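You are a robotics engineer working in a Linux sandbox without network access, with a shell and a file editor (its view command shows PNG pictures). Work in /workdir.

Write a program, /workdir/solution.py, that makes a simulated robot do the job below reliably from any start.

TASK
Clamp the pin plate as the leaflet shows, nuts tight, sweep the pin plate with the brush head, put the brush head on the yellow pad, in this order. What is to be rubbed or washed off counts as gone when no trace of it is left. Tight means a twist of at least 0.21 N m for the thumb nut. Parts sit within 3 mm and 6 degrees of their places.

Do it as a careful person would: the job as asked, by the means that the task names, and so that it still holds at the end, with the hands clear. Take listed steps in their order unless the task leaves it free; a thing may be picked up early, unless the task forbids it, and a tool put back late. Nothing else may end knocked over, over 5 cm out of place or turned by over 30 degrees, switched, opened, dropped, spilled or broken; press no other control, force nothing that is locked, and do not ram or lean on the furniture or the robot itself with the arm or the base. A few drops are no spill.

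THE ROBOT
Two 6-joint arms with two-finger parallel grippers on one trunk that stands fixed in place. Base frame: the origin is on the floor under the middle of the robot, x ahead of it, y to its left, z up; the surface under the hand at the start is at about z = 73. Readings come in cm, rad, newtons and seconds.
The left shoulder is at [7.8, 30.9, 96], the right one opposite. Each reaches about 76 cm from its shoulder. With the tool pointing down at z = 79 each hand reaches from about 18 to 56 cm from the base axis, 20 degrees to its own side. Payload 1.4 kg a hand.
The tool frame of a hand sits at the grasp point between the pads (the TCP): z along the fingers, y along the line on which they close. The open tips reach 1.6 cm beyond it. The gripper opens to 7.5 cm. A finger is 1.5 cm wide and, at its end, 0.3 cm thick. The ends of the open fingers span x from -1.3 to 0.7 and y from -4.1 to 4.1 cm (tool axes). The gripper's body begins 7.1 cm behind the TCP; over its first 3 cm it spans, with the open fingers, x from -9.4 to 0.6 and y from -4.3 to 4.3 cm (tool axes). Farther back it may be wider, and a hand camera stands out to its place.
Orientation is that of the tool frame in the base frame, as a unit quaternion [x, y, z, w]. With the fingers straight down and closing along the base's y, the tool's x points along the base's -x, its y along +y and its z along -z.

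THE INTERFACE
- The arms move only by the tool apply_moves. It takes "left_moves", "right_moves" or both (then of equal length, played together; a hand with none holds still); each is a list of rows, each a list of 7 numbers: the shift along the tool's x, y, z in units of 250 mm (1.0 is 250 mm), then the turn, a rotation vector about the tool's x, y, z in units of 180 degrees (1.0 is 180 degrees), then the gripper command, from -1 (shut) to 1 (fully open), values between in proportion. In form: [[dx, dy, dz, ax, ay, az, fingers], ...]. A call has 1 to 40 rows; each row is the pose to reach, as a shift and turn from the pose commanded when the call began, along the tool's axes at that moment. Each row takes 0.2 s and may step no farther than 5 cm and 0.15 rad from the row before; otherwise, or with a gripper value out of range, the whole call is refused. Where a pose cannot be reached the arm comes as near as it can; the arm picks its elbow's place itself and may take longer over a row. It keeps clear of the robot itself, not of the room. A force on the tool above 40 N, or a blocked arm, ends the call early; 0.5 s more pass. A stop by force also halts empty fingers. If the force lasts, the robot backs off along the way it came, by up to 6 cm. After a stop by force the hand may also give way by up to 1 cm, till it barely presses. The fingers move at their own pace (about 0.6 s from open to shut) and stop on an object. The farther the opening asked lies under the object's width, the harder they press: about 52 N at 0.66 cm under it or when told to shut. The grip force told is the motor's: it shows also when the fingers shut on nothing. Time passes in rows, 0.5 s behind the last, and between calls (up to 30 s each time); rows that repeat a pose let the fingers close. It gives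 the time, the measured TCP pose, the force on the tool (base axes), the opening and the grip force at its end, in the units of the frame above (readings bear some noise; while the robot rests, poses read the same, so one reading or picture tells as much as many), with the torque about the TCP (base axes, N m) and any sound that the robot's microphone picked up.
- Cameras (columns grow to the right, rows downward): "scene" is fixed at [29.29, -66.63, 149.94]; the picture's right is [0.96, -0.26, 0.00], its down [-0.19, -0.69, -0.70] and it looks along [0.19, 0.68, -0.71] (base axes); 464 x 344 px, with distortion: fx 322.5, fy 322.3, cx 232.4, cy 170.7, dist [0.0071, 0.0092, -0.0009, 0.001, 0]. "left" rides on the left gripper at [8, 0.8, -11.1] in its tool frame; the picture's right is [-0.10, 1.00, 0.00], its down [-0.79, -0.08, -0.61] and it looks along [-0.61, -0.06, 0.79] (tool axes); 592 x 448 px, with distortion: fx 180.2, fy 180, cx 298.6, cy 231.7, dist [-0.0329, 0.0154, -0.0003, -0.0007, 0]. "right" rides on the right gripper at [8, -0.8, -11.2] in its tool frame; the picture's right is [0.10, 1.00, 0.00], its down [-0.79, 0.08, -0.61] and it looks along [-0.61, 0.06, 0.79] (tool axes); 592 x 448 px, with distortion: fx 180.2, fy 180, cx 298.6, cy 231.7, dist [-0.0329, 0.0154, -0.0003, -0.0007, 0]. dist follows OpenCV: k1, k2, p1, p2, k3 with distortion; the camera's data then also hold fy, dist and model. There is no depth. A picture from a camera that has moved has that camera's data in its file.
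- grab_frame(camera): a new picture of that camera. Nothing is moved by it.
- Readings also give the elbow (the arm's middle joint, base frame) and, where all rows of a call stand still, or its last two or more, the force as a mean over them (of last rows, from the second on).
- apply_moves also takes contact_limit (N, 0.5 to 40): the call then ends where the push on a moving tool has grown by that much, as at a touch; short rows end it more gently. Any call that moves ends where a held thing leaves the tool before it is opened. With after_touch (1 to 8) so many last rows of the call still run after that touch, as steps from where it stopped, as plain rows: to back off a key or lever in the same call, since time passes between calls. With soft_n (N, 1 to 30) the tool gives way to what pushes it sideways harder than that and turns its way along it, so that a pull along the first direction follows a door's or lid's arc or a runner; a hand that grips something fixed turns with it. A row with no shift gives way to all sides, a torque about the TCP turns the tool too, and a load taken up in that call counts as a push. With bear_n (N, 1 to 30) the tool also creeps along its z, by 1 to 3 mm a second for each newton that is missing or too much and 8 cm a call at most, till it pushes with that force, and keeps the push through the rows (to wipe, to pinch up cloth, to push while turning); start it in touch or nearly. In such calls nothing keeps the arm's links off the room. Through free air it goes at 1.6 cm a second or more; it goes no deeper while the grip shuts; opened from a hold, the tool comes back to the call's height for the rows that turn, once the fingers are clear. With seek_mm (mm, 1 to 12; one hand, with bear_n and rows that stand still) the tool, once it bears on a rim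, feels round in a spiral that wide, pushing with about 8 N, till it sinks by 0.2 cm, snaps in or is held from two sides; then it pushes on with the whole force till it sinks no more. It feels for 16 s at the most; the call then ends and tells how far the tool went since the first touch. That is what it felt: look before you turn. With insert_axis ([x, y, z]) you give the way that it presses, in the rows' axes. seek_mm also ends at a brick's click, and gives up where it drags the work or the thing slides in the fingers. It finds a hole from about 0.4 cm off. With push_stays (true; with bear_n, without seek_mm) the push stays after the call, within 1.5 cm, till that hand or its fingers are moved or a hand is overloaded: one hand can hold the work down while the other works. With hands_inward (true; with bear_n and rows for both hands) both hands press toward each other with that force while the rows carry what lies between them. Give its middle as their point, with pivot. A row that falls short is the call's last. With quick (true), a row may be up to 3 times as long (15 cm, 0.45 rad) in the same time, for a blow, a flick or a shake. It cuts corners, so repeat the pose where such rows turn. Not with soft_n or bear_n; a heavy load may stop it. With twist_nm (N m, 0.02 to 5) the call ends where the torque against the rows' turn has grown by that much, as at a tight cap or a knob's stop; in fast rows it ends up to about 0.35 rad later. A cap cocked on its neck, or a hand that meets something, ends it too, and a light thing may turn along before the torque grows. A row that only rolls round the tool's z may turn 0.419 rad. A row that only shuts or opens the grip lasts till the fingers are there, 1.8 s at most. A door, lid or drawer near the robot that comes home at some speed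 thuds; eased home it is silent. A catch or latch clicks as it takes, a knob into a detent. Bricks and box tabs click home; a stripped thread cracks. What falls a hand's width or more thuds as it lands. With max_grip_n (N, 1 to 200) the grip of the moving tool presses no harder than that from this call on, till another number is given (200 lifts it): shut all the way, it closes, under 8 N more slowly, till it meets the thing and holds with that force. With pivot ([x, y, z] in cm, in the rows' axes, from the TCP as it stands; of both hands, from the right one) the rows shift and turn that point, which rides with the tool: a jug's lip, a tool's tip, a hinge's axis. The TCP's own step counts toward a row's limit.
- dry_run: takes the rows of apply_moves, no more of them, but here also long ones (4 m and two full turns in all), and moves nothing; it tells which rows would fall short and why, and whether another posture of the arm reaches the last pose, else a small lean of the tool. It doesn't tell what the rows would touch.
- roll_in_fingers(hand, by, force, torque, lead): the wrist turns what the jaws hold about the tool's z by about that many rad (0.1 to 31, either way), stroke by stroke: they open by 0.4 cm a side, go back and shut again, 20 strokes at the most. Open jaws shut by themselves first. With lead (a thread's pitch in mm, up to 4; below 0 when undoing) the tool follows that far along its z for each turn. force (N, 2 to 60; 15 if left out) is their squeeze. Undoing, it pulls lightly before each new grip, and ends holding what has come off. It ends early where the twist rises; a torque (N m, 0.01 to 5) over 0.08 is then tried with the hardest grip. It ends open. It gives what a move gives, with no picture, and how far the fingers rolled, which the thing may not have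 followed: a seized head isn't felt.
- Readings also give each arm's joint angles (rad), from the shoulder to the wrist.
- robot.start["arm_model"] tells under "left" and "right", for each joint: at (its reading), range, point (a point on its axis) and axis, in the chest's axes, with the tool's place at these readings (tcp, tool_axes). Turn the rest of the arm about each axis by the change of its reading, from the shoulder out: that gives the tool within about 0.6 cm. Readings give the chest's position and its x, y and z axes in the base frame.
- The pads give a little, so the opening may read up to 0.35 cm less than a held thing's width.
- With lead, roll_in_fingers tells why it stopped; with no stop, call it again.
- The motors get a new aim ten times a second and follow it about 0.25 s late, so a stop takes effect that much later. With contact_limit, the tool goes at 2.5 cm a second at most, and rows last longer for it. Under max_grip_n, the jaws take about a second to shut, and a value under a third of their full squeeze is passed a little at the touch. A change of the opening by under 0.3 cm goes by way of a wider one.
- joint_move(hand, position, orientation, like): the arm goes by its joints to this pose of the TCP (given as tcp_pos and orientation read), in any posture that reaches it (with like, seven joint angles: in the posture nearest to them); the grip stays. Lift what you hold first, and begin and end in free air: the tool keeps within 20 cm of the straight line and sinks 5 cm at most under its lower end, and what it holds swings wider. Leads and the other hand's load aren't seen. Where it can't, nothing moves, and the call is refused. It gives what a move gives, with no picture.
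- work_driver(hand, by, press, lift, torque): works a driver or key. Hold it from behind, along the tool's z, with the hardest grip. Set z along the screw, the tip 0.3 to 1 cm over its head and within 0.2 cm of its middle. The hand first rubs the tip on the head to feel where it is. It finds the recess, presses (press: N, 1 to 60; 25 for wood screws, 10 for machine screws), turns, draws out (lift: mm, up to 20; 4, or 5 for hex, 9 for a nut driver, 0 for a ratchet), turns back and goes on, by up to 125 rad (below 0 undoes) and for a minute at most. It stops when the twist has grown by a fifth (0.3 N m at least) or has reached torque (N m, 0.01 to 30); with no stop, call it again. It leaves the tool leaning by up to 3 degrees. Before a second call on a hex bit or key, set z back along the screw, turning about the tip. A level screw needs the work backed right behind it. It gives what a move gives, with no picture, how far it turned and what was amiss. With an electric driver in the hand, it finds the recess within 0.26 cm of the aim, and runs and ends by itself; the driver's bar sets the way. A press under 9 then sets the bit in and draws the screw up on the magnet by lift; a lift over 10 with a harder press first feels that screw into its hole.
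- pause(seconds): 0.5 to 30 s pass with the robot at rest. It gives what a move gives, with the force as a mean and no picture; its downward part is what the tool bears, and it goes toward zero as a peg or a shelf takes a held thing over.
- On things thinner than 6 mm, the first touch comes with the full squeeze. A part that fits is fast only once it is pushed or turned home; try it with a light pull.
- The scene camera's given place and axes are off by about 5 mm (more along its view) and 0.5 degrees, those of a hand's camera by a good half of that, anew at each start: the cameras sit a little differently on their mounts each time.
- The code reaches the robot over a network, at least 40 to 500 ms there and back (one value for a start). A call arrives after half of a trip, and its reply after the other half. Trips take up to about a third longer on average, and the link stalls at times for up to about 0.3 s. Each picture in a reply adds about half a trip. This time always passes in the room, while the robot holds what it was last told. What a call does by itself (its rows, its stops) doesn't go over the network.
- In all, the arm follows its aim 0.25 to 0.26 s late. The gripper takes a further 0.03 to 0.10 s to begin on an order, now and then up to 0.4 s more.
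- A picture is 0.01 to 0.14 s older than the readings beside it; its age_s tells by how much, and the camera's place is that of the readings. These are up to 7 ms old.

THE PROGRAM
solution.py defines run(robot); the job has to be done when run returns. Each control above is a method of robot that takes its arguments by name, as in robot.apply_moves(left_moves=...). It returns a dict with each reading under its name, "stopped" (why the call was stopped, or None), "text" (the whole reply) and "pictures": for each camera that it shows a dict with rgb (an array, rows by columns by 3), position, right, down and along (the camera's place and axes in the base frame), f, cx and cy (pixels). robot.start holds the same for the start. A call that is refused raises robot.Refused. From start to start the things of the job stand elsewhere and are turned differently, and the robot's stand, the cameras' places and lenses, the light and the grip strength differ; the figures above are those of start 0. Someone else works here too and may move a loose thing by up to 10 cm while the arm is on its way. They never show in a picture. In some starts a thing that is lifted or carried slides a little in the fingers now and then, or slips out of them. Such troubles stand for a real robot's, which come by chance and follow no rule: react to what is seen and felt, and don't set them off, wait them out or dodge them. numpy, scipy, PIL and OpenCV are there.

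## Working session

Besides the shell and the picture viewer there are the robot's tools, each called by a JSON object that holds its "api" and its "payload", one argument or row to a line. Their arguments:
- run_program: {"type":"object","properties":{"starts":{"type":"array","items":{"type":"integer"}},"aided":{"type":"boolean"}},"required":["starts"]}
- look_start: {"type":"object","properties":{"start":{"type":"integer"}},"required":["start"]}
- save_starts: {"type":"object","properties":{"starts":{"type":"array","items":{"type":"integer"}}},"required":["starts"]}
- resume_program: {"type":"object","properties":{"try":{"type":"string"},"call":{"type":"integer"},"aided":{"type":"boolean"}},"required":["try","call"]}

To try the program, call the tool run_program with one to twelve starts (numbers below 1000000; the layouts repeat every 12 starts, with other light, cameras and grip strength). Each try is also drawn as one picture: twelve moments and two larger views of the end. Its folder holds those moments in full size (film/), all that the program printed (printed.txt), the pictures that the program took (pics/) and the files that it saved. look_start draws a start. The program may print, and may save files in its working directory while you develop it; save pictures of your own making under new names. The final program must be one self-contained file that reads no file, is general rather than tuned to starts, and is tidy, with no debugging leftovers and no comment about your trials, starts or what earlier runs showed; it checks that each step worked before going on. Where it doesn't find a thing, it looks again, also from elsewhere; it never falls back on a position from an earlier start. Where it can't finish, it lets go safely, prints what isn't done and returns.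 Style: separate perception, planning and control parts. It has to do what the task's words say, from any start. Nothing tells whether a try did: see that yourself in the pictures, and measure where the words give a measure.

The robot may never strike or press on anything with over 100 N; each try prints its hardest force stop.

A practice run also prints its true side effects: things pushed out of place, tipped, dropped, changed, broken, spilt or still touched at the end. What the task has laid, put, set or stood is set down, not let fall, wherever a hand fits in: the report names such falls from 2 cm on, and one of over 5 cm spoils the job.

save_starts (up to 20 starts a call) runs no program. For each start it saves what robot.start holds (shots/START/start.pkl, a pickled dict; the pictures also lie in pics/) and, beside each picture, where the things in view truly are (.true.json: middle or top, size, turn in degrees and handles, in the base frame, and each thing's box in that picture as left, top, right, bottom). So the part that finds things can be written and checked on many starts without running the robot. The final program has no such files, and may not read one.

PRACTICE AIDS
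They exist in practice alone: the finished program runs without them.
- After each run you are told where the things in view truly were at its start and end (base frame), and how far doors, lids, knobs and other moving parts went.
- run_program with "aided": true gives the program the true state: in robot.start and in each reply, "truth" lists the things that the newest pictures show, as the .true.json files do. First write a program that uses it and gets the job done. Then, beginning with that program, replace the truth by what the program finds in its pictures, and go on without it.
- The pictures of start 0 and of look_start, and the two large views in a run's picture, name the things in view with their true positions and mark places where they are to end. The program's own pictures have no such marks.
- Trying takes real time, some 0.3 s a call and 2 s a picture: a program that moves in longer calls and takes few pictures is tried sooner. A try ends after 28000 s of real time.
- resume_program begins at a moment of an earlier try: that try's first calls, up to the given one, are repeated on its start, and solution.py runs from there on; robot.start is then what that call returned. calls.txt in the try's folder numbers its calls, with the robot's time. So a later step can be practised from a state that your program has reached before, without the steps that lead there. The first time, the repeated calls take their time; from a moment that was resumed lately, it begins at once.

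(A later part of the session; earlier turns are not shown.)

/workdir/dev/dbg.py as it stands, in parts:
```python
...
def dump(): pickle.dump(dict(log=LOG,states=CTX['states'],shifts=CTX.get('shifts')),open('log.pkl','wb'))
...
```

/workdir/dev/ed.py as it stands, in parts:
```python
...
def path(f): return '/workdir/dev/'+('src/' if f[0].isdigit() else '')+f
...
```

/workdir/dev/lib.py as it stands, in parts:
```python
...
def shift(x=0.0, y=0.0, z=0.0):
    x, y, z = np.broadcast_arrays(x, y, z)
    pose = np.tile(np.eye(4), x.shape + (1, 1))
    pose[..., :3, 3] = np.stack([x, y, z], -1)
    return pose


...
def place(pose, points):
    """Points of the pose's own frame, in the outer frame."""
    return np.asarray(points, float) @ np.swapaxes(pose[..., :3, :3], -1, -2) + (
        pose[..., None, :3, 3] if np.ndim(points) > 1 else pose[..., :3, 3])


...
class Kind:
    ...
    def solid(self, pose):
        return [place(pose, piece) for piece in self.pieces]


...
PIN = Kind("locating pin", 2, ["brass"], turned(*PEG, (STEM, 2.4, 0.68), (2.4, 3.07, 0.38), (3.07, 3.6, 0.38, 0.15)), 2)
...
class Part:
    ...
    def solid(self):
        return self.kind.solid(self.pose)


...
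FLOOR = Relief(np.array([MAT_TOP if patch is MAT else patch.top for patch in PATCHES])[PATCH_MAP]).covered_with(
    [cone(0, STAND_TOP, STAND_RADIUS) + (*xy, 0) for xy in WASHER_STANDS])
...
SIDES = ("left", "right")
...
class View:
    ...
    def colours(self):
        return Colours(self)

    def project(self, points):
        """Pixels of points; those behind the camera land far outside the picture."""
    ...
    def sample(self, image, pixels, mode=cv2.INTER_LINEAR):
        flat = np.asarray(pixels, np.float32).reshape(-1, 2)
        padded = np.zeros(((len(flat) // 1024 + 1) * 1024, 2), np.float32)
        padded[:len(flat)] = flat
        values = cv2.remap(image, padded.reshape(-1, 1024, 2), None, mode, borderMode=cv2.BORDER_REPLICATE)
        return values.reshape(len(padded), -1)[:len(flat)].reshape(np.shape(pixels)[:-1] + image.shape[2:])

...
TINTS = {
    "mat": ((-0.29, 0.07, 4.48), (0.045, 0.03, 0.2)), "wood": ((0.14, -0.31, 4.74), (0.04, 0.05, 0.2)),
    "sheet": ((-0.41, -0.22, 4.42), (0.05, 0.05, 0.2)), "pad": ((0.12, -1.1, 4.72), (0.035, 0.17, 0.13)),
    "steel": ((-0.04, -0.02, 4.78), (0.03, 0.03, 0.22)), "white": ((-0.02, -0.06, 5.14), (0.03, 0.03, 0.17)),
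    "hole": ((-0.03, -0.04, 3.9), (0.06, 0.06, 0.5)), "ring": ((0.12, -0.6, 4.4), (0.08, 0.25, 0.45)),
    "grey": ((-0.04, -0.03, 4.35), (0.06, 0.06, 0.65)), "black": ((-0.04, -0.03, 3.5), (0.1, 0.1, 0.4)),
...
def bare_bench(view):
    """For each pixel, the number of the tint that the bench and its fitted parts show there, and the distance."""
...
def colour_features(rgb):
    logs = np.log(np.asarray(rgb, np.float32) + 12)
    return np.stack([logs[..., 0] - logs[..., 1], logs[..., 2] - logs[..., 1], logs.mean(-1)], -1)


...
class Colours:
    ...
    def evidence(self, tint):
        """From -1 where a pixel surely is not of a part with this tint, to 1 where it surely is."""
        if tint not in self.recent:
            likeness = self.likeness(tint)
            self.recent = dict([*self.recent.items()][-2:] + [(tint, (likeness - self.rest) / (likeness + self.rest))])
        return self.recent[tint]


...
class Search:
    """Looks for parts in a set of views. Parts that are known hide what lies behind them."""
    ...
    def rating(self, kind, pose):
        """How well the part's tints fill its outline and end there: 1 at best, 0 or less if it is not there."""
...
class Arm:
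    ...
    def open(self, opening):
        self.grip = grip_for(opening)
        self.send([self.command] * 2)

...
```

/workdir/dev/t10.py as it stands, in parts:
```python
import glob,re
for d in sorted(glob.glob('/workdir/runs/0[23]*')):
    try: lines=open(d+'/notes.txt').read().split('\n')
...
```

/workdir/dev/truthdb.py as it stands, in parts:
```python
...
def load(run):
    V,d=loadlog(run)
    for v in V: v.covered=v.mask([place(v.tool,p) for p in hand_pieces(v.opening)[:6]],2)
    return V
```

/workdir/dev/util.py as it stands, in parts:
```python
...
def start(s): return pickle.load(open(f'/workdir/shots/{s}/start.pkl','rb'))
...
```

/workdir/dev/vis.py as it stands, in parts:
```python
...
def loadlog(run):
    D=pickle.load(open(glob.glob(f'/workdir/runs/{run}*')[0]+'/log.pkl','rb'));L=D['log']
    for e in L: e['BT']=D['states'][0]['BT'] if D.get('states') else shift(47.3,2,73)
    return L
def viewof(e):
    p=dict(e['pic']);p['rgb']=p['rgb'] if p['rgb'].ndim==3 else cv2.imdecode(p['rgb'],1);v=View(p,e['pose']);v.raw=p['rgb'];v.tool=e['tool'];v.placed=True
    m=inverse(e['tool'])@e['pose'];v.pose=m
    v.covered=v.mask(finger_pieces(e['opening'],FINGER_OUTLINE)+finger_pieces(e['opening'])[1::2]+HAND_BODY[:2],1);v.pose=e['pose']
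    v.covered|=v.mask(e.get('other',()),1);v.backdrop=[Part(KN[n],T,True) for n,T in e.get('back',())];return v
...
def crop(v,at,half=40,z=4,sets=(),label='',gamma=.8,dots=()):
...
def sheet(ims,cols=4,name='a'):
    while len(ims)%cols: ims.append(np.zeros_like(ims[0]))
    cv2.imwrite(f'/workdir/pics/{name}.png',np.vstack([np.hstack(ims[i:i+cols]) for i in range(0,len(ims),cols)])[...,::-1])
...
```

```bash
cd /workdir/runs/032_start104; ls; grep -n "" notes.txt | grep -v settle | sed -n 1,140p | cut -c1-210
```

```text
calls.txt
film
film.png
log.pkl
notes.txt
pics
printed.txt
solution.py
1:  44 p15     lead -6.27
2:  44 p15     lead 7.46
3:  44 p15  !surveyed {}
4:  44 p15  == t=68 real=126 rest button left 2.8 [ 9.4 29.8  2. ] lean 20 hd   -9 pit  20 jaw  -0 -> [1.5 5.8 3.7] lean 20 hd  -45 pit  20 jaw   0 
5:  49 p16  refit rest button merit 1.43 mm [0.1 0.9 0. ] deg [ 0.  0. -0.] at [ 9.4 29.9  2. ] tilt 0
8:  53 p17  refit rest button merit 1.40 mm [-0.1  0.2 -0. ] deg [-0. -0.  0.] at [ 9.4 29.9  2. ] tilt 0
9:  53 p17  at grasp mm [ 0.1 -1.1  0.1] deg [-0.2  0.3 -0.3]
10:  54 p17  shut 1.26 1.36
11:  58 p18    in hand 1 [0.52] mm [-0.6 -0.1 -0.3] deg [-0. -0.  0.] at [1.6 5.9 6.4] tilt 0
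15:  62 p18  lowered left 0.07 True [1.5, -1.6, 2.2] mm [ 0.5 -0.2  0.7] deg [-0.   0.   0.1]
16:  66 p19  sits rest button rating 0.42 agreement 0.68 mm [ 0.6 -0.8  0. ] deg [0. 0. 0.] at [1.5 5.8 3.7] tilt 0
17:  66 p19  == t=132 real=206 rest button left 4.9 [18.7 15.8  1.2] lean 50 hd  -54 pit  50 jaw  -0 -> [-1.5 -5.8  3.7] lean 50 hd  -45 pit  50 jaw   0 
18:  69 p20  refit rest button merit 1.26 mm [-0.1  1.   0. ] deg [ 0.  0. -0.] at [18.6 15.9  1.2] tilt 0
21:  73 p21  refit rest button merit 1.23 mm [ 0.1  0.6 -0. ] deg [ 0.  0. -0.] at [18.7 15.9  1.2] tilt 0
22:  73 p21  at grasp mm [ 0.1 -1.5  1.7] deg [-0.   0.2  0.3]
24:  74 p21  corrected mm [ 0.7 -0.1  1.1] deg [-0.   0.2  0.3]
25:  75 p21  shut 1.26 1.36
26:  79 p22    in hand 1 [0.6] mm [-0.  -0.2 -0. ] deg [ 0.  0. -0.] at [-1.7 -5.8  6.1] tilt 0
29:  82 p22  lowered left 1.29 True [-0.5, 1.0, -0.2] mm [ 6.2 -6.3 12.9] deg [-1.8 -1.3 -0.3]
30:  85 p23    in hand 1 [0.56] mm [0. 0. 0.] deg [-0.  0.  0.] at [-1.7 -5.7  5.8] tilt 0
31:  89 p24    in hand 2 [0.58, 0.59] mm [-1.5 -0.   1.2] deg [ 0. -0. -0.] at [-1.5 -5.8  5.8] tilt 0
34:  92 p24  lowered left -0.04 True [0.1, 0.3, 3.1] mm [ 0.2  0.2 -0.4] deg [ 0.1  0.3 -0.2]
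35:  96 p25  sits rest button rating 0.58 agreement 0.69 mm [ 1.1 -0.5  0. ] deg [0.  0.1 0. ] at [-1.5 -5.8  3.7] tilt 0
36:  96 p25  == t=185 real=295 locating pin left 2.7 [ 3.1 31.5  2.6] lean  5 hd   -4 pit   5 jaw  -0 -> [-1.5  5.8  4.3] lean  5 hd -135 pit   5 jaw   0 
37: 100 p26  refit locating pin merit 1.14 mm [ 0.4 -0.1 -0. ] deg [ 0. -0.  0.] at [ 3.1 31.5  2.6] tilt 0
40: 104 p27  refit locating pin merit 1.18 mm [-0.   0.1 -0. ] deg [0. 0. 0.] at [ 3.1 31.5  2.6] tilt 0
41: 104 p27  at grasp mm [ 1.1 -0.   0.6] deg [ 0.3  0.2 -0.2]
42: 105 p27  shut 1.26 1.36
43: 109 p28    in hand 1 [0.28] mm [-0.4  0.2 -0.2] deg [ 0.  0. -0.] at [-1.5  5.7  6.9] tilt 0
47: 113 p28  lowered left -0.23 True [2.0, -2.2, 2.1] mm [ 0.3  0.9 -2.3] deg [ 0.  -0.3 -0. ]
48: 117 p29  sits locating pin rating 0.19 agreement 0.45 mm [0.1 0.2 0. ] deg [-0.  0.  0.] at [-1.5  5.8  4.3] tilt 0
49: 117 p29  == t=223 real=355 locating pin left 3.4 [16.8 29.7  1.8] lean 35 hd   -9 pit  35 jaw   0 -> [ 1.5 -5.8  4.3] lean 35 hd  -30 pit  35 jaw   0 
50: 120 p30     low locating pin 0.02 at [16.8 29.7  1.8] tilt 0
51: 120 p30  refit locating pin merit 0.71 mm [-0.5  0.2 -0. ] deg [-0.  0.  0.] at [16.8 29.7  1.8] tilt 0
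52: 131 p33  !sought ['locating pin'] [16.8 29.7  1.8] {'locating pin': 1}
53: 131 p33  SETBACK something has moved
54: 175 p47  !surveyed {}
55: 175 p47  == t=320 real=499 locating pin left 3.4 [16.8 29.7  1.8] lean 35 hd  -14 pit  35 jaw  -0 -> [ 1.5 -5.8  4.3] lean 35 hd  -30 pit  35 jaw   0 
56: 179 p48     low locating pin -0.07 at [16.8 29.7  1.8] tilt 0
57: 179 p48  refit locating pin merit 0.57 mm [-0.5  0.2  0. ] deg [0. 0. 0.] at [16.8 29.7  1.8] tilt 0
58: 189 p51  !sought ['locating pin'] [16.8 29.7  1.8] {'locating pin': 1}
59: 189 p51  SETBACK something has moved
60: 235 p65  !surveyed {}
61: 235 p65  == t=422 real=652 locating pin left 3.4 [16.8 29.7  1.8] lean 35 hd  -17 pit  35 jaw   0 -> [ 1.5 -5.8  4.3] lean 35 hd  -30 pit  35 jaw   0 
62: 240 p66     low locating pin 0.06 at [16.8 29.7  1.8] tilt 0
63: 240 p66  refit locating pin merit 0.71 mm [-0.2  0.3 -0. ] deg [-0. -0. -0.] at [16.7 29.7  1.8] tilt 0
64: 250 p69  !sought ['locating pin'] [16.8 29.7  1.8] {'locating pin': 1}
65: 250 p69  SETBACK something has moved
66: 295 p83  !surveyed {}
67: 295 p83  == t=525 real=799 SHOVE left locating pin [16.8  29.64  1.8 ] [15.06 28.64  1.8 ] lean 35 hd  -27 pit  35 jaw   0
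68: 299 p84  refit locating pin merit 0.46 mm [ 0.8 -0.4 -0. ] deg [-0. -0.  0.] at [16.9 29.6  1.8] tilt 0
69: 310 p87  !sought ['locating pin'] [16.8 29.6  1.8] {'locating pin': 1}
70: 356 p101 !surveyed {}
71: 356 p101 == t=636 real=945 locating pin left 3.4 [16.8 29.7  1.8] lean 35 hd   -3 pit  35 jaw  -0 -> [ 1.5 -5.8  4.3] lean 35 hd  -30 pit  35 jaw   0 
72: 360 p102    low locating pin -0.01 at [16.8 29.7  1.8] tilt 0
73: 360 p102 refit locating pin merit 0.69 mm [-0.6  0.4  0. ] deg [ 0.  0. -0.] at [16.7 29.7  1.8] tilt 0
74: 370 p105 !sought ['locating pin'] [16.8 29.7  1.8] {'locating pin': 1}
75: 370 p105 SETBACK something has moved
76: 414 p119 !surveyed {}
77: 414 p119 == t=736 real=1115 locating pin left 3.4 [16.8 29.7  1.8] lean 35 hd  -12 pit  35 jaw  -0 -> [ 1.5 -5.8  4.3] lean 35 hd  -30 pit  35 jaw   0 
78: 418 p120    low locating pin -0.09 at [16.8 29.7  1.8] tilt 0
79: 418 p120 refit locating pin merit 0.61 mm [-0.9 -0.9  0. ] deg [ 0. -0. -0.] at [16.7 29.6  1.8] tilt 0
80: 428 p123 !sought ['locating pin'] [16.8 29.7  1.8] {'locating pin': 1}
81: 428 p123 SETBACK something has moved
82: 472 p137 !surveyed {}
83: 472 p137 == t=836 real=1278 locating pin left 3.4 [16.8 29.6  1.8] lean 35 hd  -10 pit  35 jaw   0 -> [ 1.5 -5.8  4.3] lean 35 hd  -30 pit  35 jaw   0 
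84: 476 p138    low locating pin 0.06 at [16.8 29.6  1.8] tilt 0
85: 476 p138 refit locating pin merit 0.77 mm [-0.3  0.6 -0. ] deg [ 0. -0. -0.] at [16.7 29.7  1.8] tilt 0
86: 486 p141 !sought ['locating pin'] [16.8 29.6  1.8] {'locating pin': 1}
87: 486 p141 SETBACK something has moved
88: 532 p155 !surveyed {}
89: 532 p155 == t=939 real=1468 SHOVE left locating pin [16.82 29.66  1.8 ] [15.82 27.93  1.8 ] lean 35 hd   -6 pit  35 jaw   0
90: 536 p156 refit locating pin merit 0.58 mm [-0.5  0.8  0. ] deg [ 0. -0. -0.] at [16.8 29.7  1.8] tilt 0
91: 546 p159 !sought ['locating pin'] [16.8 29.7  1.8] {'locating pin': 1}
92: 592 p173 !surveyed {}
93: 592 p173 == t=1049 real=1647 locating pin left 3.4 [16.8 29.7  1.8] lean 35 hd  -13 pit  35 jaw  -0 -> [ 1.5 -5.8  4.3] lean 35 hd  -30 pit  35 jaw   0 
94: 596 p174    low locating pin 0.07 at [16.8 29.7  1.8] tilt 0
95: 596 p174 refit locating pin merit 0.75 mm [ 0.1  0.2 -0. ] deg [ 0. -0.  0.] at [16.8 29.7  1.8] tilt 0
96: 606 p177 !sought ['locating pin'] [16.8 29.7  1.8] {'locating pin': 1}
97: 606 p177 SETBACK something has moved
98: 650 p191 !surveyed {}
99: 650 p191 == t=1150 real=1798 locating pin left 3.4 [16.8 29.7  1.8] lean 35 hd   -5 pit  35 jaw   0 -> [ 1.5 -5.8  4.3] lean 35 hd  -30 pit  35 jaw   0 
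100: 654 p192    low locating pin 0.09 at [16.8 29.7  1.8] tilt 0
101: 654 p192 refit locating pin merit 0.75 mm [-0.5  0.8 -0. ] deg [-0.  0.  0.] at [16.7 29.7  1.8] tilt 0
102: 664 p195 !sought ['locating pin'] [16.8 29.7  1.8] {'locating pin': 1}
103: 664 p195 SETBACK something has moved
104: 708 p209 !surveyed {}
105: 708 p209 == t=1249 real=1933 locating pin left 3.4 [16.8 29.7  1.8] lean 35 hd   -3 pit  35 jaw   0 -> [ 1.5 -5.8  4.3] lean 35 hd  -30 pit  35 jaw   0 
106: 712 p210    low locating pin -0.13 at [16.8 29.7  1.8] tilt 0
107: 712 p210 refit locating pin merit 0.50 mm [-0.3  0.2  0. ] deg [ 0.  0. -0.] at [16.8 29.7  1.8] tilt 0
108: 724 p213 !sought ['locating pin'] [16.8 29.7  1.8] {'locating pin': 1}
109: 724 p213 SETBACK something has moved
110: 771 p227 !surveyed {}
111: 771 p227 == t=1356 real=2091 SHOVE left locating pin [16.81 29.71  1.8 ] [17.81 27.97  1.8 ] lean 25 hd  -54 pit  21 jaw  12
112: 775 p228 refit locating pin merit 0.42 mm [-1.   1.5 -0. ] deg [ 0. -0. -0.] at [16.7 29.9  1.8] tilt 0
113: 785 p231 !sought ['locating pin'] [16.8 29.7  1.8] {'locating pin': 1}
114: 829 p245 !surveyed {}
115: 829 p245 == t=1465 real=2256 locating pin left 3.4 [16.8 29.6  1.8] lean 35 hd   -6 pit  35 jaw   0 -> [ 1.5 -5.8  4.3] lean 35 hd  -30 pit  35 jaw   0 
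116: 835 p246    low locating pin -0.01 at [16.8 29.6  1.8] tilt 0
117: 835 p246 refit locating pin merit 0.66 mm [-0.2  0.5 -0. ] deg [-0.  0.  0.] at [16.8 29.7  1.8] tilt 0
118: 845 p249 !sought ['locating pin'] [16.8 29.6  1.8] {'locating pin': 1}
119: 845 p249 SETBACK something has moved
120: 889 p263 !surveyed {}
121: 889 p263 == t=1568 real=2410 locating pin left 3.4 [16.8 29.7  1.8] lean 35 hd   -6 pit  35 jaw   0 -> [ 1.5 -5.8  4.3] lean 35 hd  -30 pit  35 jaw   0 
122: 894 p264    low locating pin 0.08 at [16.8 29.7  1.8] tilt 0
123: 894 p264 refit locating pin merit 0.77 mm [-0.7  0.4  0. ] deg [-0.  0.  0.] at [16.7 29.7  1.8] tilt 0
124: 906 p267 !sought ['locating pin'] [16.8 29.7  1.8] {'locating pin': 1}
125: 906 p267 SETBACK something has moved
126: 950 p281 !surveyed {}
127: 950 p281 == t=1669 real=2570 locating pin left 3.4 [16.8 29.7  1.8] lean 35 hd  -10 pit  35 jaw  -0 -> [ 1.5 -5.8  4.3] lean 35 hd  -30 pit  35 jaw   0 
128: 954 p282    low locating pin -0.11 at [16.8 29.7  1.8] tilt 0
129: 954 p282 refit locating pin merit 0.57 mm [-0.7  0.5 -0. ] deg [ 0. -0. -0.] at [16.7 29.7  1.8] tilt 0
130: 964 p285 !sought ['locating pin'] [16.8 29.7  1.8] {'locating pin': 1}
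131: 964 p285 SETBACK something has moved
132:1008 p299 !surveyed {}
133:1008 p299 == t=1771 real=2722 SHOVE left locating pin [16.79 29.65  1.8 ] [15.79 31.39  1.8 ] lean 25 hd  -67 pit  12 jaw  21
134:1012 p300 refit locating pin merit 0.12 mm [0.2 0.7 0. ] deg [ 0.  0. -0.] at [16.8 29.7  1.8] tilt 0
135:1023 p303 !sought ['locating pin'] [16.8 29.7  1.8] {'locating pin': 1}
136:1067 p317 !surveyed {}
137:1067 p317 == t=1881 real=2883 locating pin left 3.4 [16.8 29.7  1.8] lean 35 hd   -8 pit  35 jaw  -0 -> [ 1.5 -5.8  4.3] lean 35 hd  -30 pit  35 jaw   0 
138:1071 p318    low locating pin 0.07 at [16.8 29.7  1.8] tilt 0
139:1071 p318 refit locating pin merit 0.73 mm [-0.6  0.3  0. ] deg [ 0.  0. -0.] at [16.7 29.7  1.8] tilt 0
140:1081 p321 !sought ['locating pin'] [16.8 29.7  1.8] {'locating pin': 1}
141:1081 p321 SETBACK something has moved
142:1125 p335 !surveyed {}
143:1125 p335 == t=1986 real=3029 locating pin left 3.4 [16.8 29.7  1.8] lean 35 hd  -16 pit  35 jaw  -0 -> [ 1.5 -5.8  4.3] lean 35 hd  -30 pit  35 jaw   0 
144:1129 p336    low locating pin -0.06 at [16.8 29.7  1.8] tilt 0
145:1129 p336 refit locating pin merit 0.63 mm [-0.5  0.1  0. ] deg [ 0. -0. -0.] at [16.8 29.7  1.8] tilt 0
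146:1139 p339 !sought ['locating pin'] [16.8 29.7  1.8] {'locating pin': 1}
147:1139 p339 SETBACK something has moved
148:1183 p353 !surveyed {}
149:1183 p353 == t=2088 real=3172 locating pin left 3.4 [16.8 29.7  1.8] lean 35 hd  -16 pit  35 jaw  -0 -> [ 1.5 -5.8  4.3] lean 35 hd  -30 pit  35 jaw   0 
150:1188 p354    low locating pin -0.02 at [16.8 29.7  1.8] tilt 0
151:1188 p354 refit locating pin merit 0.60 mm [-0.1  0.3 -0. ] deg [ 0. -0. -0.] at [16.8 29.7  1.8] tilt 0
152:1198 p357 !sought ['locating pin'] [16.8 29.7  1.8] {'locating pin': 1}
153:1198 p357 SETBACK something has moved
154:1199 p357 == END t=2128 real=3221
```

```bash
cd /workdir/dev; cat vis.py
```

```text
import pickle,glob,numpy as np,cv2
from lib import *
np.set_printoptions(precision=2,suppress=True,linewidth=200)
KN={k.name:k for k in KINDS}
def loadlog(run):
    D=pickle.load(open(glob.glob(f'/workdir/runs/{run}*')[0]+'/log.pkl','rb'));L=D['log']
    for e in L: e['BT']=D['states'][0]['BT'] if D.get('states') else shift(47.3,2,73)
    return L
def viewof(e):
    p=dict(e['pic']);p['rgb']=p['rgb'] if p['rgb'].ndim==3 else cv2.imdecode(p['rgb'],1);v=View(p,e['pose']);v.raw=p['rgb'];v.tool=e['tool'];v.placed=True
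    m=inverse(e['tool'])@e['pose'];v.pose=m
    v.covered=v.mask(finger_pieces(e['opening'],FINGER_OUTLINE)+finger_pieces(e['opening'])[1::2]+HAND_BODY[:2],1);v.pose=e['pose']
    v.covered|=v.mask(e.get('other',()),1);v.backdrop=[Part(KN[n],T,True) for n,T in e.get('back',())];return v
def truths(e,name): return [(place(inverse(e['BT']),t['centre']),t) for t in e['truth'] or [] if t['name']==name]
def crop(v,at,half=40,z=4,sets=(),label='',gamma=.8,dots=()):
    c=np.round(v.project(np.array(at,float))).astype(int) if len(at)==3 else np.array(at)
    M=np.array([[z,0,-z*(c[0]-half)+z/2-.5],[0,z,-z*(c[1]-half)+z/2-.5]],float)
    im=cv2.warpAffine((255*(v.raw/255.)**gamma).astype(np.uint8),M,(2*half*z,2*half*z),flags=cv2.INTER_CUBIC)
    for pieces,col in zip(sets,[(255,0,255),(0,255,0),(255,255,0),(0,255,255)]):
        pts,_=silhouette(v,pieces,1.5)
        for p in v.project(pts)@M[:,:2].T+M[:,2]: cv2.circle(im,tuple(np.round(p).astype(int)),1,col,-1)
    for d in dots: cv2.circle(im,tuple(np.round(M[:,:2]@v.project(np.array(d,float))+M[:,2]).astype(int)),2,(255,0,0),-1)
    cv2.putText(im,label,(3,14),0,.45,(255,255,0),1);return im
def sheet(ims,cols=4,name='a'):
    while len(ims)%cols: ims.append(np.zeros_like(ims[0]))
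    cv2.imwrite(f'/workdir/pics/{name}.png',np.vstack([np.hstack(ims[i:i+cols]) for i in range(0,len(ims),cols)])[...,::-1])
def loadstate(run,call=None):
    S=pickle.load(open(glob.glob(f'/workdir/runs/{run}*')[0]+'/log.pkl','rb'))['states']
    st=S[-1] if call is None else [s for s in S if s['calls']==call][0]
    sc=Scene();sc.furnishings=st['furn'];sc.parts=[Part(KN[n],T,f) for n,T,f in st['parts']]
    ms=[ArmModel(h,st['BT']) for h in SIDES]
    for m,a in zip(ms,st['arms']): m.__dict__.update(a['model'])
    steps=leaflet_steps()
    for g in sum(steps,[]): g.part=next((p for p in sc.parts if p.fitted and p.kind is g.kind and length((p.pose-g.pose)[:2,3])<.5),None)
    return sc,ms,steps
def desc(T): return f'lean{np.degrees(np.arccos(-T[2,2])):3.0f} hd{np.degrees(np.arctan2(-T[0,1],T[1,1])):5.0f} pit{np.degrees(np.arcsin(-T[2,0])):4.0f} jaw{np.degrees(np.arcsin(T[2,1])):4.0f}'
```

```bash
cd /workdir/dev; cat > t.py <<'E'
from vis import *
L=loadlog('032_start104')
P=shift(16.8,29.7,1.8);ims=[]
for k in (30,31,32,33,48,66):
    v=viewof(L[k]);s=Search([v],FLOOR)
    print(k,v.colours.gain,round(s.rating(PIN,P),2))
    ims.append(crop(v,P[:3,3],25,5,[PIN.solid(P)],f'p{k}'))
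    v2=copy.copy(v);v2.raw=np.repeat(((v.colours.evidence('brass')+1)*127).astype(np.uint8)[...,None],3,2)
    ims.append(crop(v2,P[:3,3],25,5,[PIN.solid(P)],f'p{k}',gamma=1))
    px=v.project(place(P,[(0,0,0),(0,0,.7),(0,0,-.9)]));print(colour_features(v.sample(v.image*v.colours.gain,px)))
sheet(ims,4)
E
OMP_NUM_THREADS=1 python t.py
```

```text
30 [3.07 2.84 2.94] 0.01
[[ 0.44 -1.3   4.06]
 [ 0.45 -1.11  4.1 ]
 [ 0.51 -1.41  3.88]]
31 [2.46 2.42 2.51] -0.13
[[ 0.31 -0.88  4.42]
 [ 0.53 -1.46  3.72]
 [ 0.52 -1.45  3.67]]
32 [2.58 2.46 2.56] -0.23
[[ 0.4  -1.1   4.24]
 [ 0.56 -1.51  3.76]
 [ 0.51 -1.16  3.81]]
33 [2.83 2.69 2.79] -0.24
[[ 0.4  -1.16  4.03]
 [ 0.47 -1.42  3.64]
 [ 0.48 -0.89  3.94]]
48 [3.06 2.85 2.93] -0.06
[[ 0.38 -1.4   4.11]
 [ 0.46 -1.06  3.94]
 [ 0.53 -1.38  3.77]]
66 [2.7  2.55 2.64] 0.08
[[ 0.41 -1.26  4.19]
 [ 0.44 -1.35  3.96]
 [ 0.52 -1.38  3.82]]
```

View /workdir/pics/a.png

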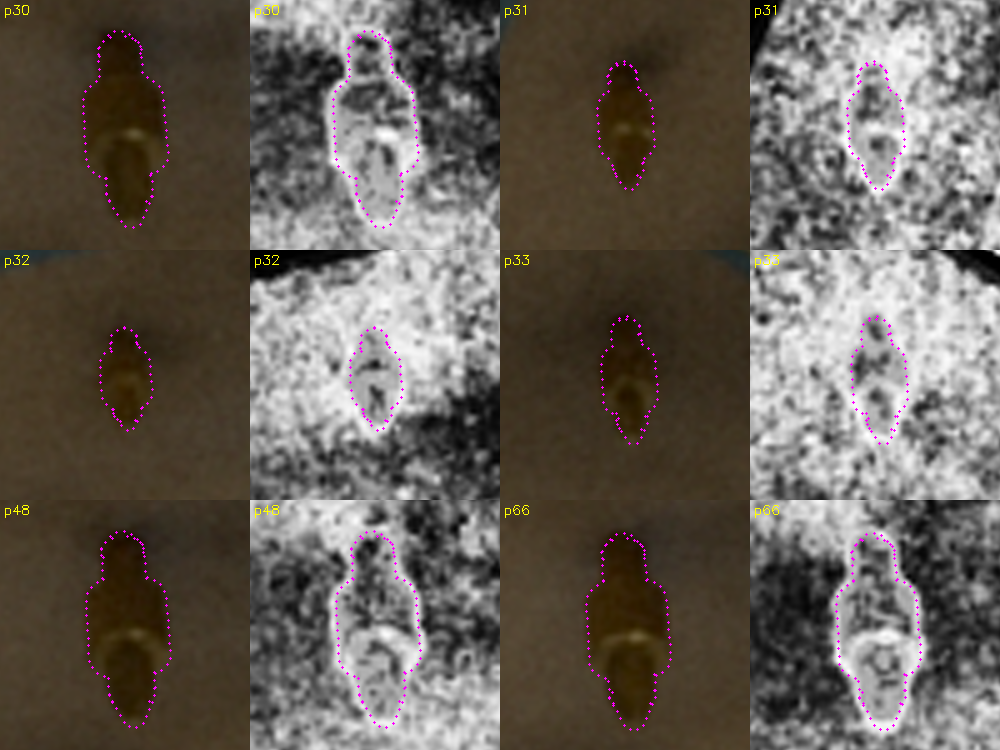

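```bash
cd /workdir/dev; cat > tcol.py <<'E'
from vis import *
import sys,os
names=list(TINTS)
out={}
for d in sorted(glob.glob('/workdir/runs/0[23]*')):
    if not os.path.exists(d+'/log.pkl'): continue
    try: L=loadlog(os.path.basename(d))
    except Exception as e: continue
    if len(L)<16 or L[0]['calls']>3: continue
    for side in SIDES:
        acc={k:[] for k in ('wood','steel','white','pad','sheet','mat')};G=[];raw={k:[] for k in acc}
        for e in [e for e in L[:16] if e['side']==side][::2]:
            v=viewof(e);ex,depth=bare_bench(v);c=v.colours;G.append(c.gain)
            f=colour_features(v.image*c.gain)
            for k in acc:
                m=cv2.erode(((ex==names.index(k))&(v.covered==0)&(depth<45)).astype(np.uint8),np.ones((7,7),np.uint8))>0
                if m.sum()>100: acc[k].append(np.median(f[m],0));raw[k].append(np.median(v.image[m],0))
        out[os.path.basename(d),side]=(np.median([g*np.ones(3) for g in G],0),{k:np.median(a,0) if a else np.full(3,np.nan) for k,a in acc.items()},{k:np.median(a,0) if a else np.full(3,np.nan) for k,a in raw.items()})
pickle.dump(out,open('tcol.pkl','wb'))
for (n,s),(g,a,r) in sorted(out.items(),key=lambda kv:kv[1][1]['wood'][0]-kv[1][1]['wood'][1]):
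    print(n[:12].ljust(12),s[0],g.round(1),'wood',a['wood'],'steel',a['steel'],'white',a['white'][2:],'sheet',a['sheet'][:2],'pad',a['pad'][:2])
E
OMP_NUM_THREADS=1 python tcol.py > a.txt; wc -l a.txt; head -8 a.txt; echo ...; tail -16 a.txt
```

```text
76 a.txt
032_start97  r [1.1 1.  1. ] wood [-0.01 -0.04  4.6 ] steel [-0.03 -0.01  4.85] white [5.19] sheet [-0.4  -0.21] pad [nan nan]
029_start61  r [1.1 1.1 1.1] wood [ 0.   -0.05  4.57] steel [-0.04 -0.02  4.83] white [5.17] sheet [-0.4  -0.21] pad [nan nan]
028_start49  r [0.8 0.9 1. ] wood [-0.   -0.06  4.56] steel [-0.06 -0.    4.86] white [5.16] sheet [-0.39 -0.21] pad [nan nan]
031_start73  r [1.1 1.1 1.1] wood [ 0.01 -0.06  4.55] steel [-0.03 -0.03  4.84] white [5.18] sheet [-0.4  -0.21] pad [nan nan]
029_start64  r [1.  1.1 1.2] wood [ 0.04 -0.09  4.46] steel [-0.05  0.    4.86] white [5.21] sheet [-0.41 -0.22] pad [nan nan]
031_start85  r [1.  1.1 1.1] wood [ 0.03 -0.1   4.58] steel [-0.05  0.    4.85] white [5.16] sheet [-0.4  -0.22] pad [nan nan]
032_start106 r [0.9 1.  1. ] wood [ 0.04 -0.1   4.46] steel [-0.04 -0.01  4.84] white [5.19] sheet [-0.4  -0.22] pad [nan nan]
031_start70  r [0.8 0.9 0.8] wood [ 0.04 -0.1   4.42] steel [-0.05 -0.02  4.84] white [5.18] sheet [-0.4  -0.21] pad [nan nan]
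...
032_start103 l [0.8 0.9 0.8] wood [ 0.14 -0.31  4.84] steel [-0.03 -0.02  4.75] white [5.17] sheet [-0.4 -0.2] pad [ 0.14 -1.09]
026_start40  l [0.8 0.9 0.9] wood [ 0.13 -0.31  4.81] steel [-0.02 -0.02  4.75] white [5.18] sheet [-0.4  -0.21] pad [ 0.14 -0.78]
032_start102 l [0.9 0.9 0.8] wood [ 0.14 -0.31  4.83] steel [-0.02 -0.02  4.73] white [5.19] sheet [-0.4 -0.2] pad [ 0.15 -1.1 ]
026_start42  l [0.9 0.8 0.8] wood [ 0.14 -0.3   4.83] steel [-0.02 -0.02  4.74] white [5.19] sheet [-0.4  -0.21] pad [ 0.15 -1.09]
026_start39  l [0.9 0.9 0.9] wood [ 0.14 -0.31  4.81] steel [-0.03 -0.02  4.74] white [5.18] sheet [-0.06 -0.19] pad [ 0.15 -1.08]
029_start64  l [0.9 1.  1. ] wood [ 0.13 -0.32  4.81] steel [-0.02 -0.03  4.76] white [5.18] sheet [-0.39 -0.21] pad [ 0.15 -0.83]
029_start67  l [0.9 0.9 0.9] wood [ 0.14 -0.31  4.77] steel [-0.02 -0.02  4.77] white [5.15] sheet [-0.4 -0.2] pad [ 0.15 -1.11]
029_start61  l [0.9 0.9 0.9] wood [ 0.14 -0.31  4.79] steel [-0.01 -0.02  4.77] white [5.16] sheet [-0.32 -0.2 ] pad [ 0.15 -1.14]
031_start73  l [0.8 0.8 0.8] wood [ 0.14 -0.31  4.79] steel [-0.03 -0.02  4.76] white [5.17] sheet [-0.31 -0.19] pad [ 0.14 -1.1 ]
032_start97  l [1. 1. 1.] wood [ 0.14 -0.31  4.8 ] steel [-0.02 -0.03  4.75] white [5.17] sheet [-0.32 -0.2 ] pad [ 0.15 -1.11]
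032_start106 l [0.9 0.9 0.9] wood [ 0.14 -0.31  4.84] steel [-0.02 -0.03  4.76] white [5.19] sheet [-0.39 -0.21] pad [ 0.27 -0.92]
026_start38  l [0.9 1.  1. ] wood [ 0.14 -0.31  4.82] steel [-0.02 -0.03  4.74] white [5.19] sheet [-0.37 -0.2 ] pad [ 0.15 -1.13]
031_start70  l [0.9 0.9 0.9] wood [ 0.14 -0.32  4.84] steel [-0.03 -0.01  4.73] white [5.19] sheet [-0.39 -0.2 ] pad [ 0.16 -0.92]
032_start96  l [0.9 1.1 1.2] wood [ 0.14 -0.32  4.78] steel [-0.02 -0.03  4.79] white [5.21] sheet [-0.38 -0.22] pad [ 0.14 -1.13]
028_start55  l [1.  0.9 0.9] wood [ 0.15 -0.32  4.83] steel [-0.02 -0.02  4.75] white [5.18] sheet [-0.4 -0.2] pad [ 0.15 -1.1 ]
032_start104 l [2.4 2.2 2.3] wood [ 0.22 -0.37  4.89] steel [ 0.05 -0.04  4.8 ] white [5.33] sheet [-0.4  -0.28] pad [ 0.23 -1.39]
```

```bash
cd /workdir/dev; cat > t.py <<'E'
from vis import *
L=loadlog('032_start104')
ims=[viewof(L[k]).raw for k in (0,1,9,12,30,33)]
print([L[k]['side'] for k in (0,1,9,12,30,33)])
sheet(ims,3)
E
OMP_NUM_THREADS=1 python t.py
```

```text
['left', 'right', 'left', 'left', 'left', 'left']
```

View /workdir/pics/a.png

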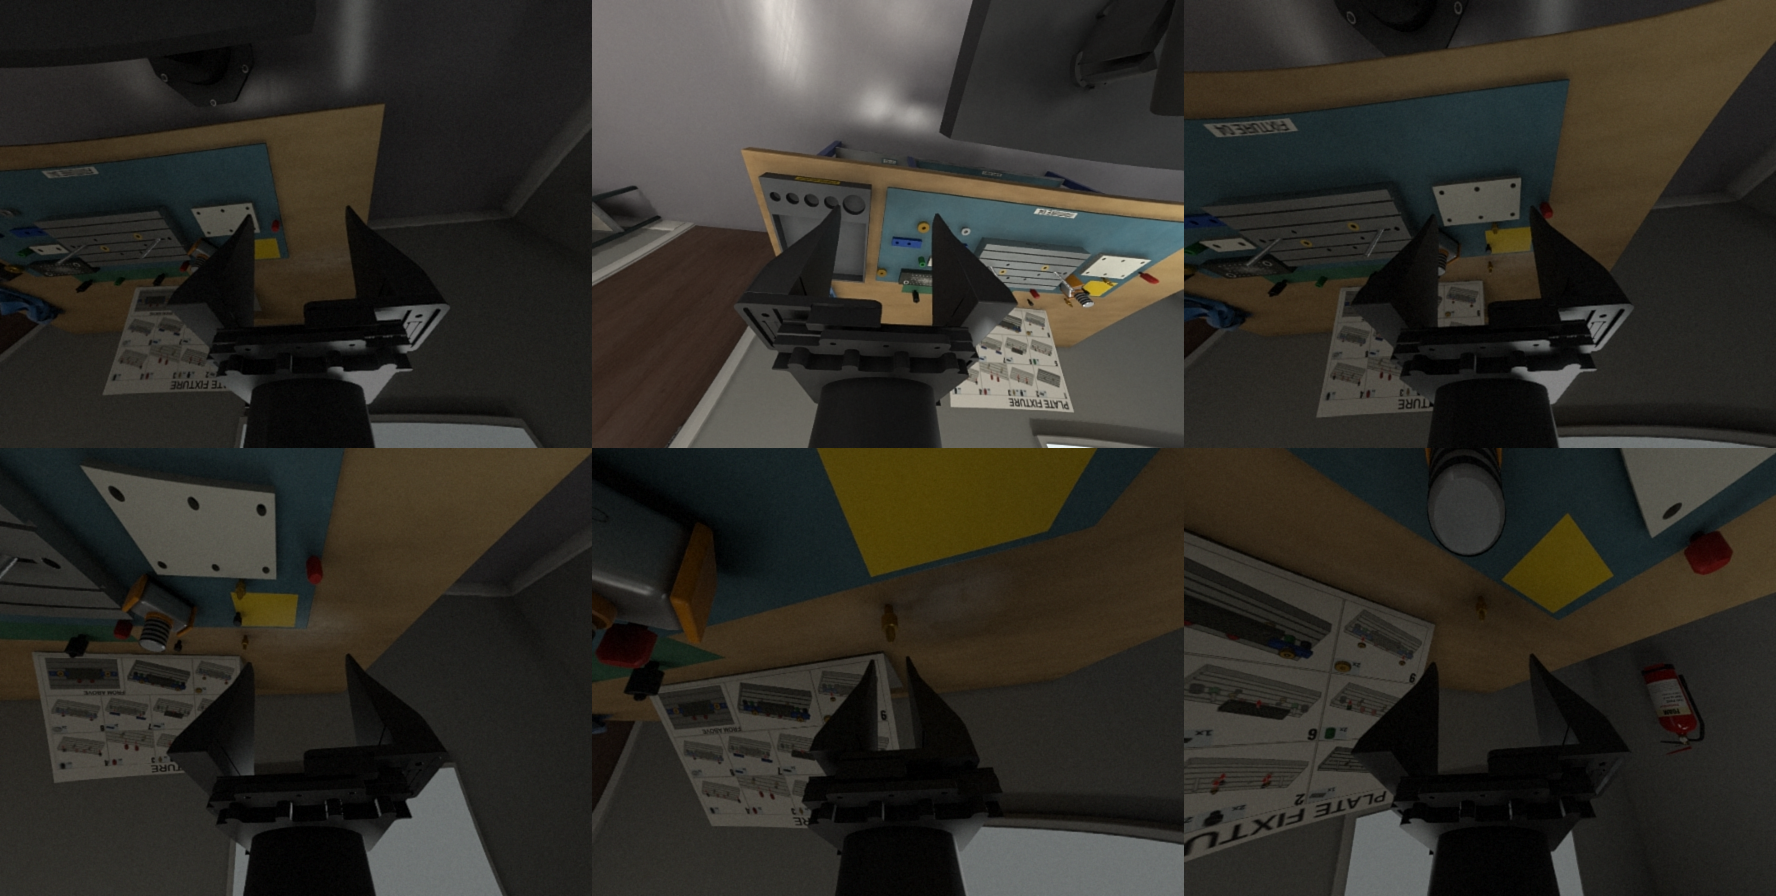

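{"api": "save_starts", "payload": {
  "starts": [2000,2001,2002,2003,2004,2005,2006,2007,2008,2009,2010,2011,2012,2013,2014,2015,2016,2017,2018,2019]
}}

```text
shots/2000: start.pkl, pics/000_scene.true.json, pics/000_right.true.json, pics/000_left.true.json
shots/2001: start.pkl, pics/000_scene.true.json, pics/000_right.true.json, pics/000_left.true.json
shots/2002: start.pkl, pics/000_scene.true.json, pics/000_right.true.json, pics/000_left.true.json
shots/2003: start.pkl, pics/000_scene.true.json, pics/000_right.true.json, pics/000_left.true.json
shots/2004: start.pkl, pics/000_scene.true.json, pics/000_right.true.json, pics/000_left.true.json
shots/2005: start.pkl, pics/000_scene.true.json, pics/000_right.true.json, pics/000_left.true.json
shots/2006: start.pkl, pics/000_scene.true.json, pics/000_right.true.json, pics/000_left.true.json
shots/2007: start.pkl, pics/000_scene.true.json, pics/000_right.true.json, pics/000_left.true.json
shots/2008: start.pkl, pics/000_scene.true.json, pics/000_right.true.json, pics/000_left.true.json
shots/2009: start.pkl, pics/000_scene.true.json, pics/000_right.true.json, pics/000_left.true.json
shots/2010: start.pkl, pics/000_scene.true.json, pics/000_right.true.json, pics/000_left.true.json
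shots/2011: start.pkl, pics/000_scene.true.json, pics/000_right.true.json, pics/000_left.true.json
shots/2012: start.pkl, pics/000_scene.true.json, pics/000_right.true.json, pics/000_left.true.json
shots/2013: start.pkl, pics/000_scene.true.json, pics/000_right.true.json, pics/000_left.true.json
shots/2014: start.pkl, pics/000_scene.true.json, pics/000_right.true.json, pics/000_left.true.json
shots/2015: start.pkl, pics/000_scene.true.json, pics/000_right.true.json, pics/000_left.true.json
shots/2016: start.pkl, pics/000_scene.true.json, pics/000_right.true.json, pics/000_left.true.json
shots/2017: start.pkl, pics/000_scene.true.json, pics/000_right.true.json, pics/000_left.true.json
shots/2018: start.pkl, pics/000_scene.true.json, pics/000_right.true.json, pics/000_left.true.json
shots/2019: start.pkl, pics/000_scene.true.json, pics/000_right.true.json, pics/000_left.true.json
```

{"api": "save_starts", "payload": {
  "starts": [2020,2021,2022,2023,2024,2025,2026,2027,2028,2029,2030,2031,2032,2033,2034,2035,2036,2037,2038,2039]
}}

```text
shots/2020: start.pkl, pics/000_scene.true.json, pics/000_right.true.json, pics/000_left.true.json
shots/2021: start.pkl, pics/000_scene.true.json, pics/000_right.true.json, pics/000_left.true.json
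shots/2022: start.pkl, pics/000_scene.true.json, pics/000_right.true.json, pics/000_left.true.json
shots/2023: start.pkl, pics/000_scene.true.json, pics/000_right.true.json, pics/000_left.true.json
shots/2024: start.pkl, pics/000_scene.true.json, pics/000_right.true.json, pics/000_left.true.json
shots/2025: start.pkl, pics/000_scene.true.json, pics/000_right.true.json, pics/000_left.true.json
shots/2026: start.pkl, pics/000_scene.true.json, pics/000_right.true.json, pics/000_left.true.json
shots/2027: start.pkl, pics/000_scene.true.json, pics/000_right.true.json, pics/000_left.true.json
shots/2028: start.pkl, pics/000_scene.true.json, pics/000_right.true.json, pics/000_left.true.json
shots/2029: start.pkl, pics/000_scene.true.json, pics/000_right.true.json, pics/000_left.true.json
shots/2030: start.pkl, pics/000_scene.true.json, pics/000_right.true.json, pics/000_left.true.json
shots/2031: start.pkl, pics/000_scene.true.json, pics/000_right.true.json, pics/000_left.true.json
shots/2032: start.pkl, pics/000_scene.true.json, pics/000_right.true.json, pics/000_left.true.json
shots/2033: start.pkl, pics/000_scene.true.json, pics/000_right.true.json, pics/000_left.true.json
shots/2034: start.pkl, pics/000_scene.true.json, pics/000_right.true.json, pics/000_left.true.json
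shots/2035: start.pkl, pics/000_scene.true.json, pics/000_right.true.json, pics/000_left.true.json
shots/2036: start.pkl, pics/000_scene.true.json, pics/000_right.true.json, pics/000_left.true.json
shots/2037: start.pkl, pics/000_scene.true.json, pics/000_right.true.json, pics/000_left.true.json
shots/2038: start.pkl, pics/000_scene.true.json, pics/000_right.true.json, pics/000_left.true.json
shots/2039: start.pkl, pics/000_scene.true.json, pics/000_right.true.json, pics/000_left.true.json
```

```bash
ls /workdir/shots | wc -l; cd /workdir/dev; python - <<'E'
import pickle,numpy as np
np.set_printoptions(precision=1,suppress=True,linewidth=200)
o=pickle.load(open('tcol.pkl','rb'))
for k in [('032_start104','left'),('032_start104','right'),('032_start97','left'),('031_start73','left'),('032_start96','left')]:
    print(k,{n:v for n,v in o[k][2].items()})
g=np.array([v[0].mean() for v in o.values()]);print(np.sort(g).round(2).tolist())
E
```

```text
66
('032_start104', 'left') {'wood': array([70. , 57.3, 36.6], dtype=float32), 'steel': array([44.4, 44.1, 40.5], dtype=float32), 'white': array([86.3, 84.8, 75.9], dtype=float32), 'pad': array([81.4, 66.9, 12.4], dtype=float32), 'sheet': array([20.3, 34.3, 23.8], dtype=float32), 'mat': array([27. , 38.7, 40.7], dtype=float32)}
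('032_start104', 'right') {'wood': array([91.1, 80.6, 60.8], dtype=float32), 'steel': array([113.1, 115.7, 111.2], dtype=float32), 'white': array([161.2, 157.1, 141.2], dtype=float32), 'pad': array([nan, nan, nan]), 'sheet': array([46.2, 72.5, 54.3], dtype=float32), 'mat': array([59.9, 79.3, 83.1], dtype=float32)}
('032_start97', 'left') {'wood': array([146.8, 124.4,  88.6], dtype=float32), 'steel': array([112.3, 114.1, 111.1], dtype=float32), 'white': array([187.1, 187.1, 175.7], dtype=float32), 'pad': array([171.5, 145.2,  37.4], dtype=float32), 'sheet': array([47.6, 64.1, 50.2], dtype=float32), 'mat': array([ 67.9,  94.9, 103.9], dtype=float32)}
('031_start73', 'left') {'wood': array([160.8, 137.8,  99.9], dtype=float32), 'steel': array([115.9, 119.6, 120.7], dtype=float32), 'white': array([205.8, 208.4, 198.8], dtype=float32), 'pad': array([180.5, 154.9,  42.3], dtype=float32), 'sheet': array([53. , 73.2, 60. ], dtype=float32), 'mat': array([ 74.3, 104. , 116.2], dtype=float32)}
('032_start96', 'left') {'wood': array([142.6, 110.1,  69.7], dtype=float32), 'steel': array([107.2,  98.4,  86.3], dtype=float32), 'white': array([184. , 168. , 143.5], dtype=float32), 'pad': array([168.6, 130.1,  30.8], dtype=float32), 'sheet': array([51.8, 71.8, 50. ], dtype=float32), 'mat': array([67. , 82.8, 81.4], dtype=float32)}
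[0.61, 0.71, 0.71, 0.71, 0.72, 0.75, 0.75, 0.76, 0.77, 0.77, 0.77, 0.79, 0.79, 0.79, 0.81, 0.82, 0.82, 0.82, 0.83, 0.83, 0.84, 0.84, 0.84, 0.84, 0.84, 0.85, 0.85, 0.85, 0.86, 0.86, 0.88, 0.88, 0.89, 0.89, 0.89, 0.89, 0.9, 0.9, 0.9, 0.9, 0.91, 0.91, 0.93, 0.94, 0.94, 0.94, 0.94, 0.95, 0.95, 0.95, 0.96, 0.96, 0.96, 0.97, 0.97, 0.98, 0.98, 0.98, 1.0, 1.02, 1.03, 1.05, 1.05, 1.05, 1.06, 1.06, 1.07, 1.07, 1.08, 1.08, 1.1, 1.11, 1.11, 1.13, 1.17, 2.31]
```

```bash
cd /workdir/dev; cat > t.py <<'E'
import pickle,glob,numpy as np,cv2
np.set_printoptions(precision=2,suppress=True,linewidth=200)
R=[]
for d in sorted(glob.glob('/workdir/shots/*/start.pkl')):
    s=pickle.load(open(d,'rb'))
    for c in ('scene','left','right'):
        im=np.asarray(s['pictures'][c]['rgb']);g=im.mean(2)
        sharp=np.percentile(np.abs(cv2.Laplacian(cv2.GaussianBlur(g,(0,0),.7),cv2.CV_64F)),99)/g.std()
        noise=np.median(np.abs(g-cv2.medianBlur(g.astype(np.float32),5)))
        R.append((d.split('/')[3],c,g.mean(),np.percentile(g,1),np.percentile(g,99),im[...,0].mean()/im[...,2].mean(),sharp,noise,im))
for c in ('scene','left','right'):
    r=[x for x in R if x[1]==c]
    for k,n in ((2,'mean'),(3,'p1'),(4,'p99'),(5,'r/b'),(6,'sharp'),(7,'noise')):
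        q=sorted(r,key=lambda x:x[k]);print(c,n,[(x[0],round(float(x[k]),2)) for x in q[:3]],'med',round(q[len(q)//2][k],2),[(x[0],round(float(x[k]),2)) for x in q[-3:]])
r=sorted([x for x in R if x[1]!='scene'],key=lambda x:x[2]);ims=[cv2.resize(x[-1],(444,336)) for x in r[:4]+r[-4:]];print([x[:2] for x in r[:4]+r[-4:]])
cv2.imwrite('/workdir/pics/a.png',np.vstack([np.hstack(ims[:4]),np.hstack(ims[4:])])[...,::-1])
E
OMP_NUM_THREADS=1 python t.py
```

```text
scene mean [('2024', 70.86), ('2011', 79.96), ('10', 80.24)] med 91.6 [('18', 106.99), ('2033', 108.81), ('1007', 132.77)]
scene p1 [('2002', 8.33), ('2022', 11.67), ('2035', 12.0)] med 20.0 [('2012', 33.0), ('2025', 35.0), ('1007', 38.0)]
scene p99 [('2001', 172.0), ('2021', 174.33), ('20', 175.0)] med 238.33 [('2014', 255.0), ('21', 255.0), ('9', 255.0)]
scene r/b [('6', 0.98), ('14', 0.98), ('2039', 0.98)] med 1.13 [('13', 1.26), ('0', 1.27), ('2020', 1.33)]
scene sharp [('2002', 0.62), ('12', 0.71), ('2015', 0.72)] med 0.98 [('2011', 1.18), ('2016', 1.22), ('2035', 1.26)]
scene noise [('10', 0.67), ('2004', 0.67), ('16', 0.67)] med 1.0 [('4', 1.67), ('5', 1.67), ('2035', 1.67)]
left mean [('2006', 68.31), ('13', 70.23), ('2020', 71.77)] med 89.25 [('2019', 111.05), ('2017', 116.0), ('9', 116.48)]
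left p1 [('2006', 13.67), ('2020', 14.0), ('2036', 15.0)] med 22.33 [('2019', 30.67), ('2032', 31.33), ('2017', 32.33)]
left p99 [('2006', 172.28), ('2001', 179.33), ('50003', 182.67)] med 230.0 [('14', 255.0), ('18', 255.0), ('2017', 255.0)]
left r/b [('5', 0.92), ('2023', 0.94), ('1007', 0.95)] med 1.05 [('0', 1.15), ('2008', 1.17), ('2020', 1.23)]
left sharp [('2033', 0.47), ('2028', 0.48), ('12', 0.49)] med 0.8 [('20', 1.2), ('16', 1.21), ('2006', 1.34)]
left noise [('2031', 0.33), ('2036', 0.33), ('2034', 0.33)] med 0.67 [('2032', 1.33), ('2011', 1.67), ('2027', 1.67)]
right mean [('2013', 61.65), ('5', 68.28), ('2003', 69.31)] med 79.51 [('2016', 103.26), ('2029', 105.08), ('2019', 116.1)]
right p1 [('2013', 7.33), ('2037', 8.67), ('21', 8.67)] med 13.33 [('2016', 20.0), ('2012', 22.0), ('2019', 25.67)]
right p99 [('5', 145.0), ('2000', 153.33), ('2003', 156.33)] med 196.67 [('2016', 253.33), ('2019', 254.0), ('2029', 255.0)]
right r/b [('2003', 0.92), ('11', 0.94), ('5', 0.94)] med 1.07 [('2030', 1.22), ('2033', 1.27), ('2034', 1.33)]
right sharp [('2006', 0.37), ('2009', 0.4), ('2035', 0.42)] med 0.69 [('2034', 1.05), ('2022', 1.06), ('2024', 1.1)]
right noise [('2000', 0.33), ('2036', 0.33), ('2031', 0.33)] med 0.67 [('13', 1.33), ('2025', 1.33), ('2038', 1.33)]
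[('2013', 'right'), ('5', 'right'), ('2006', 'left'), ('2003', 'right'), ('2019', 'left'), ('2017', 'left'), ('2019', 'right'), ('9', 'left')]
```

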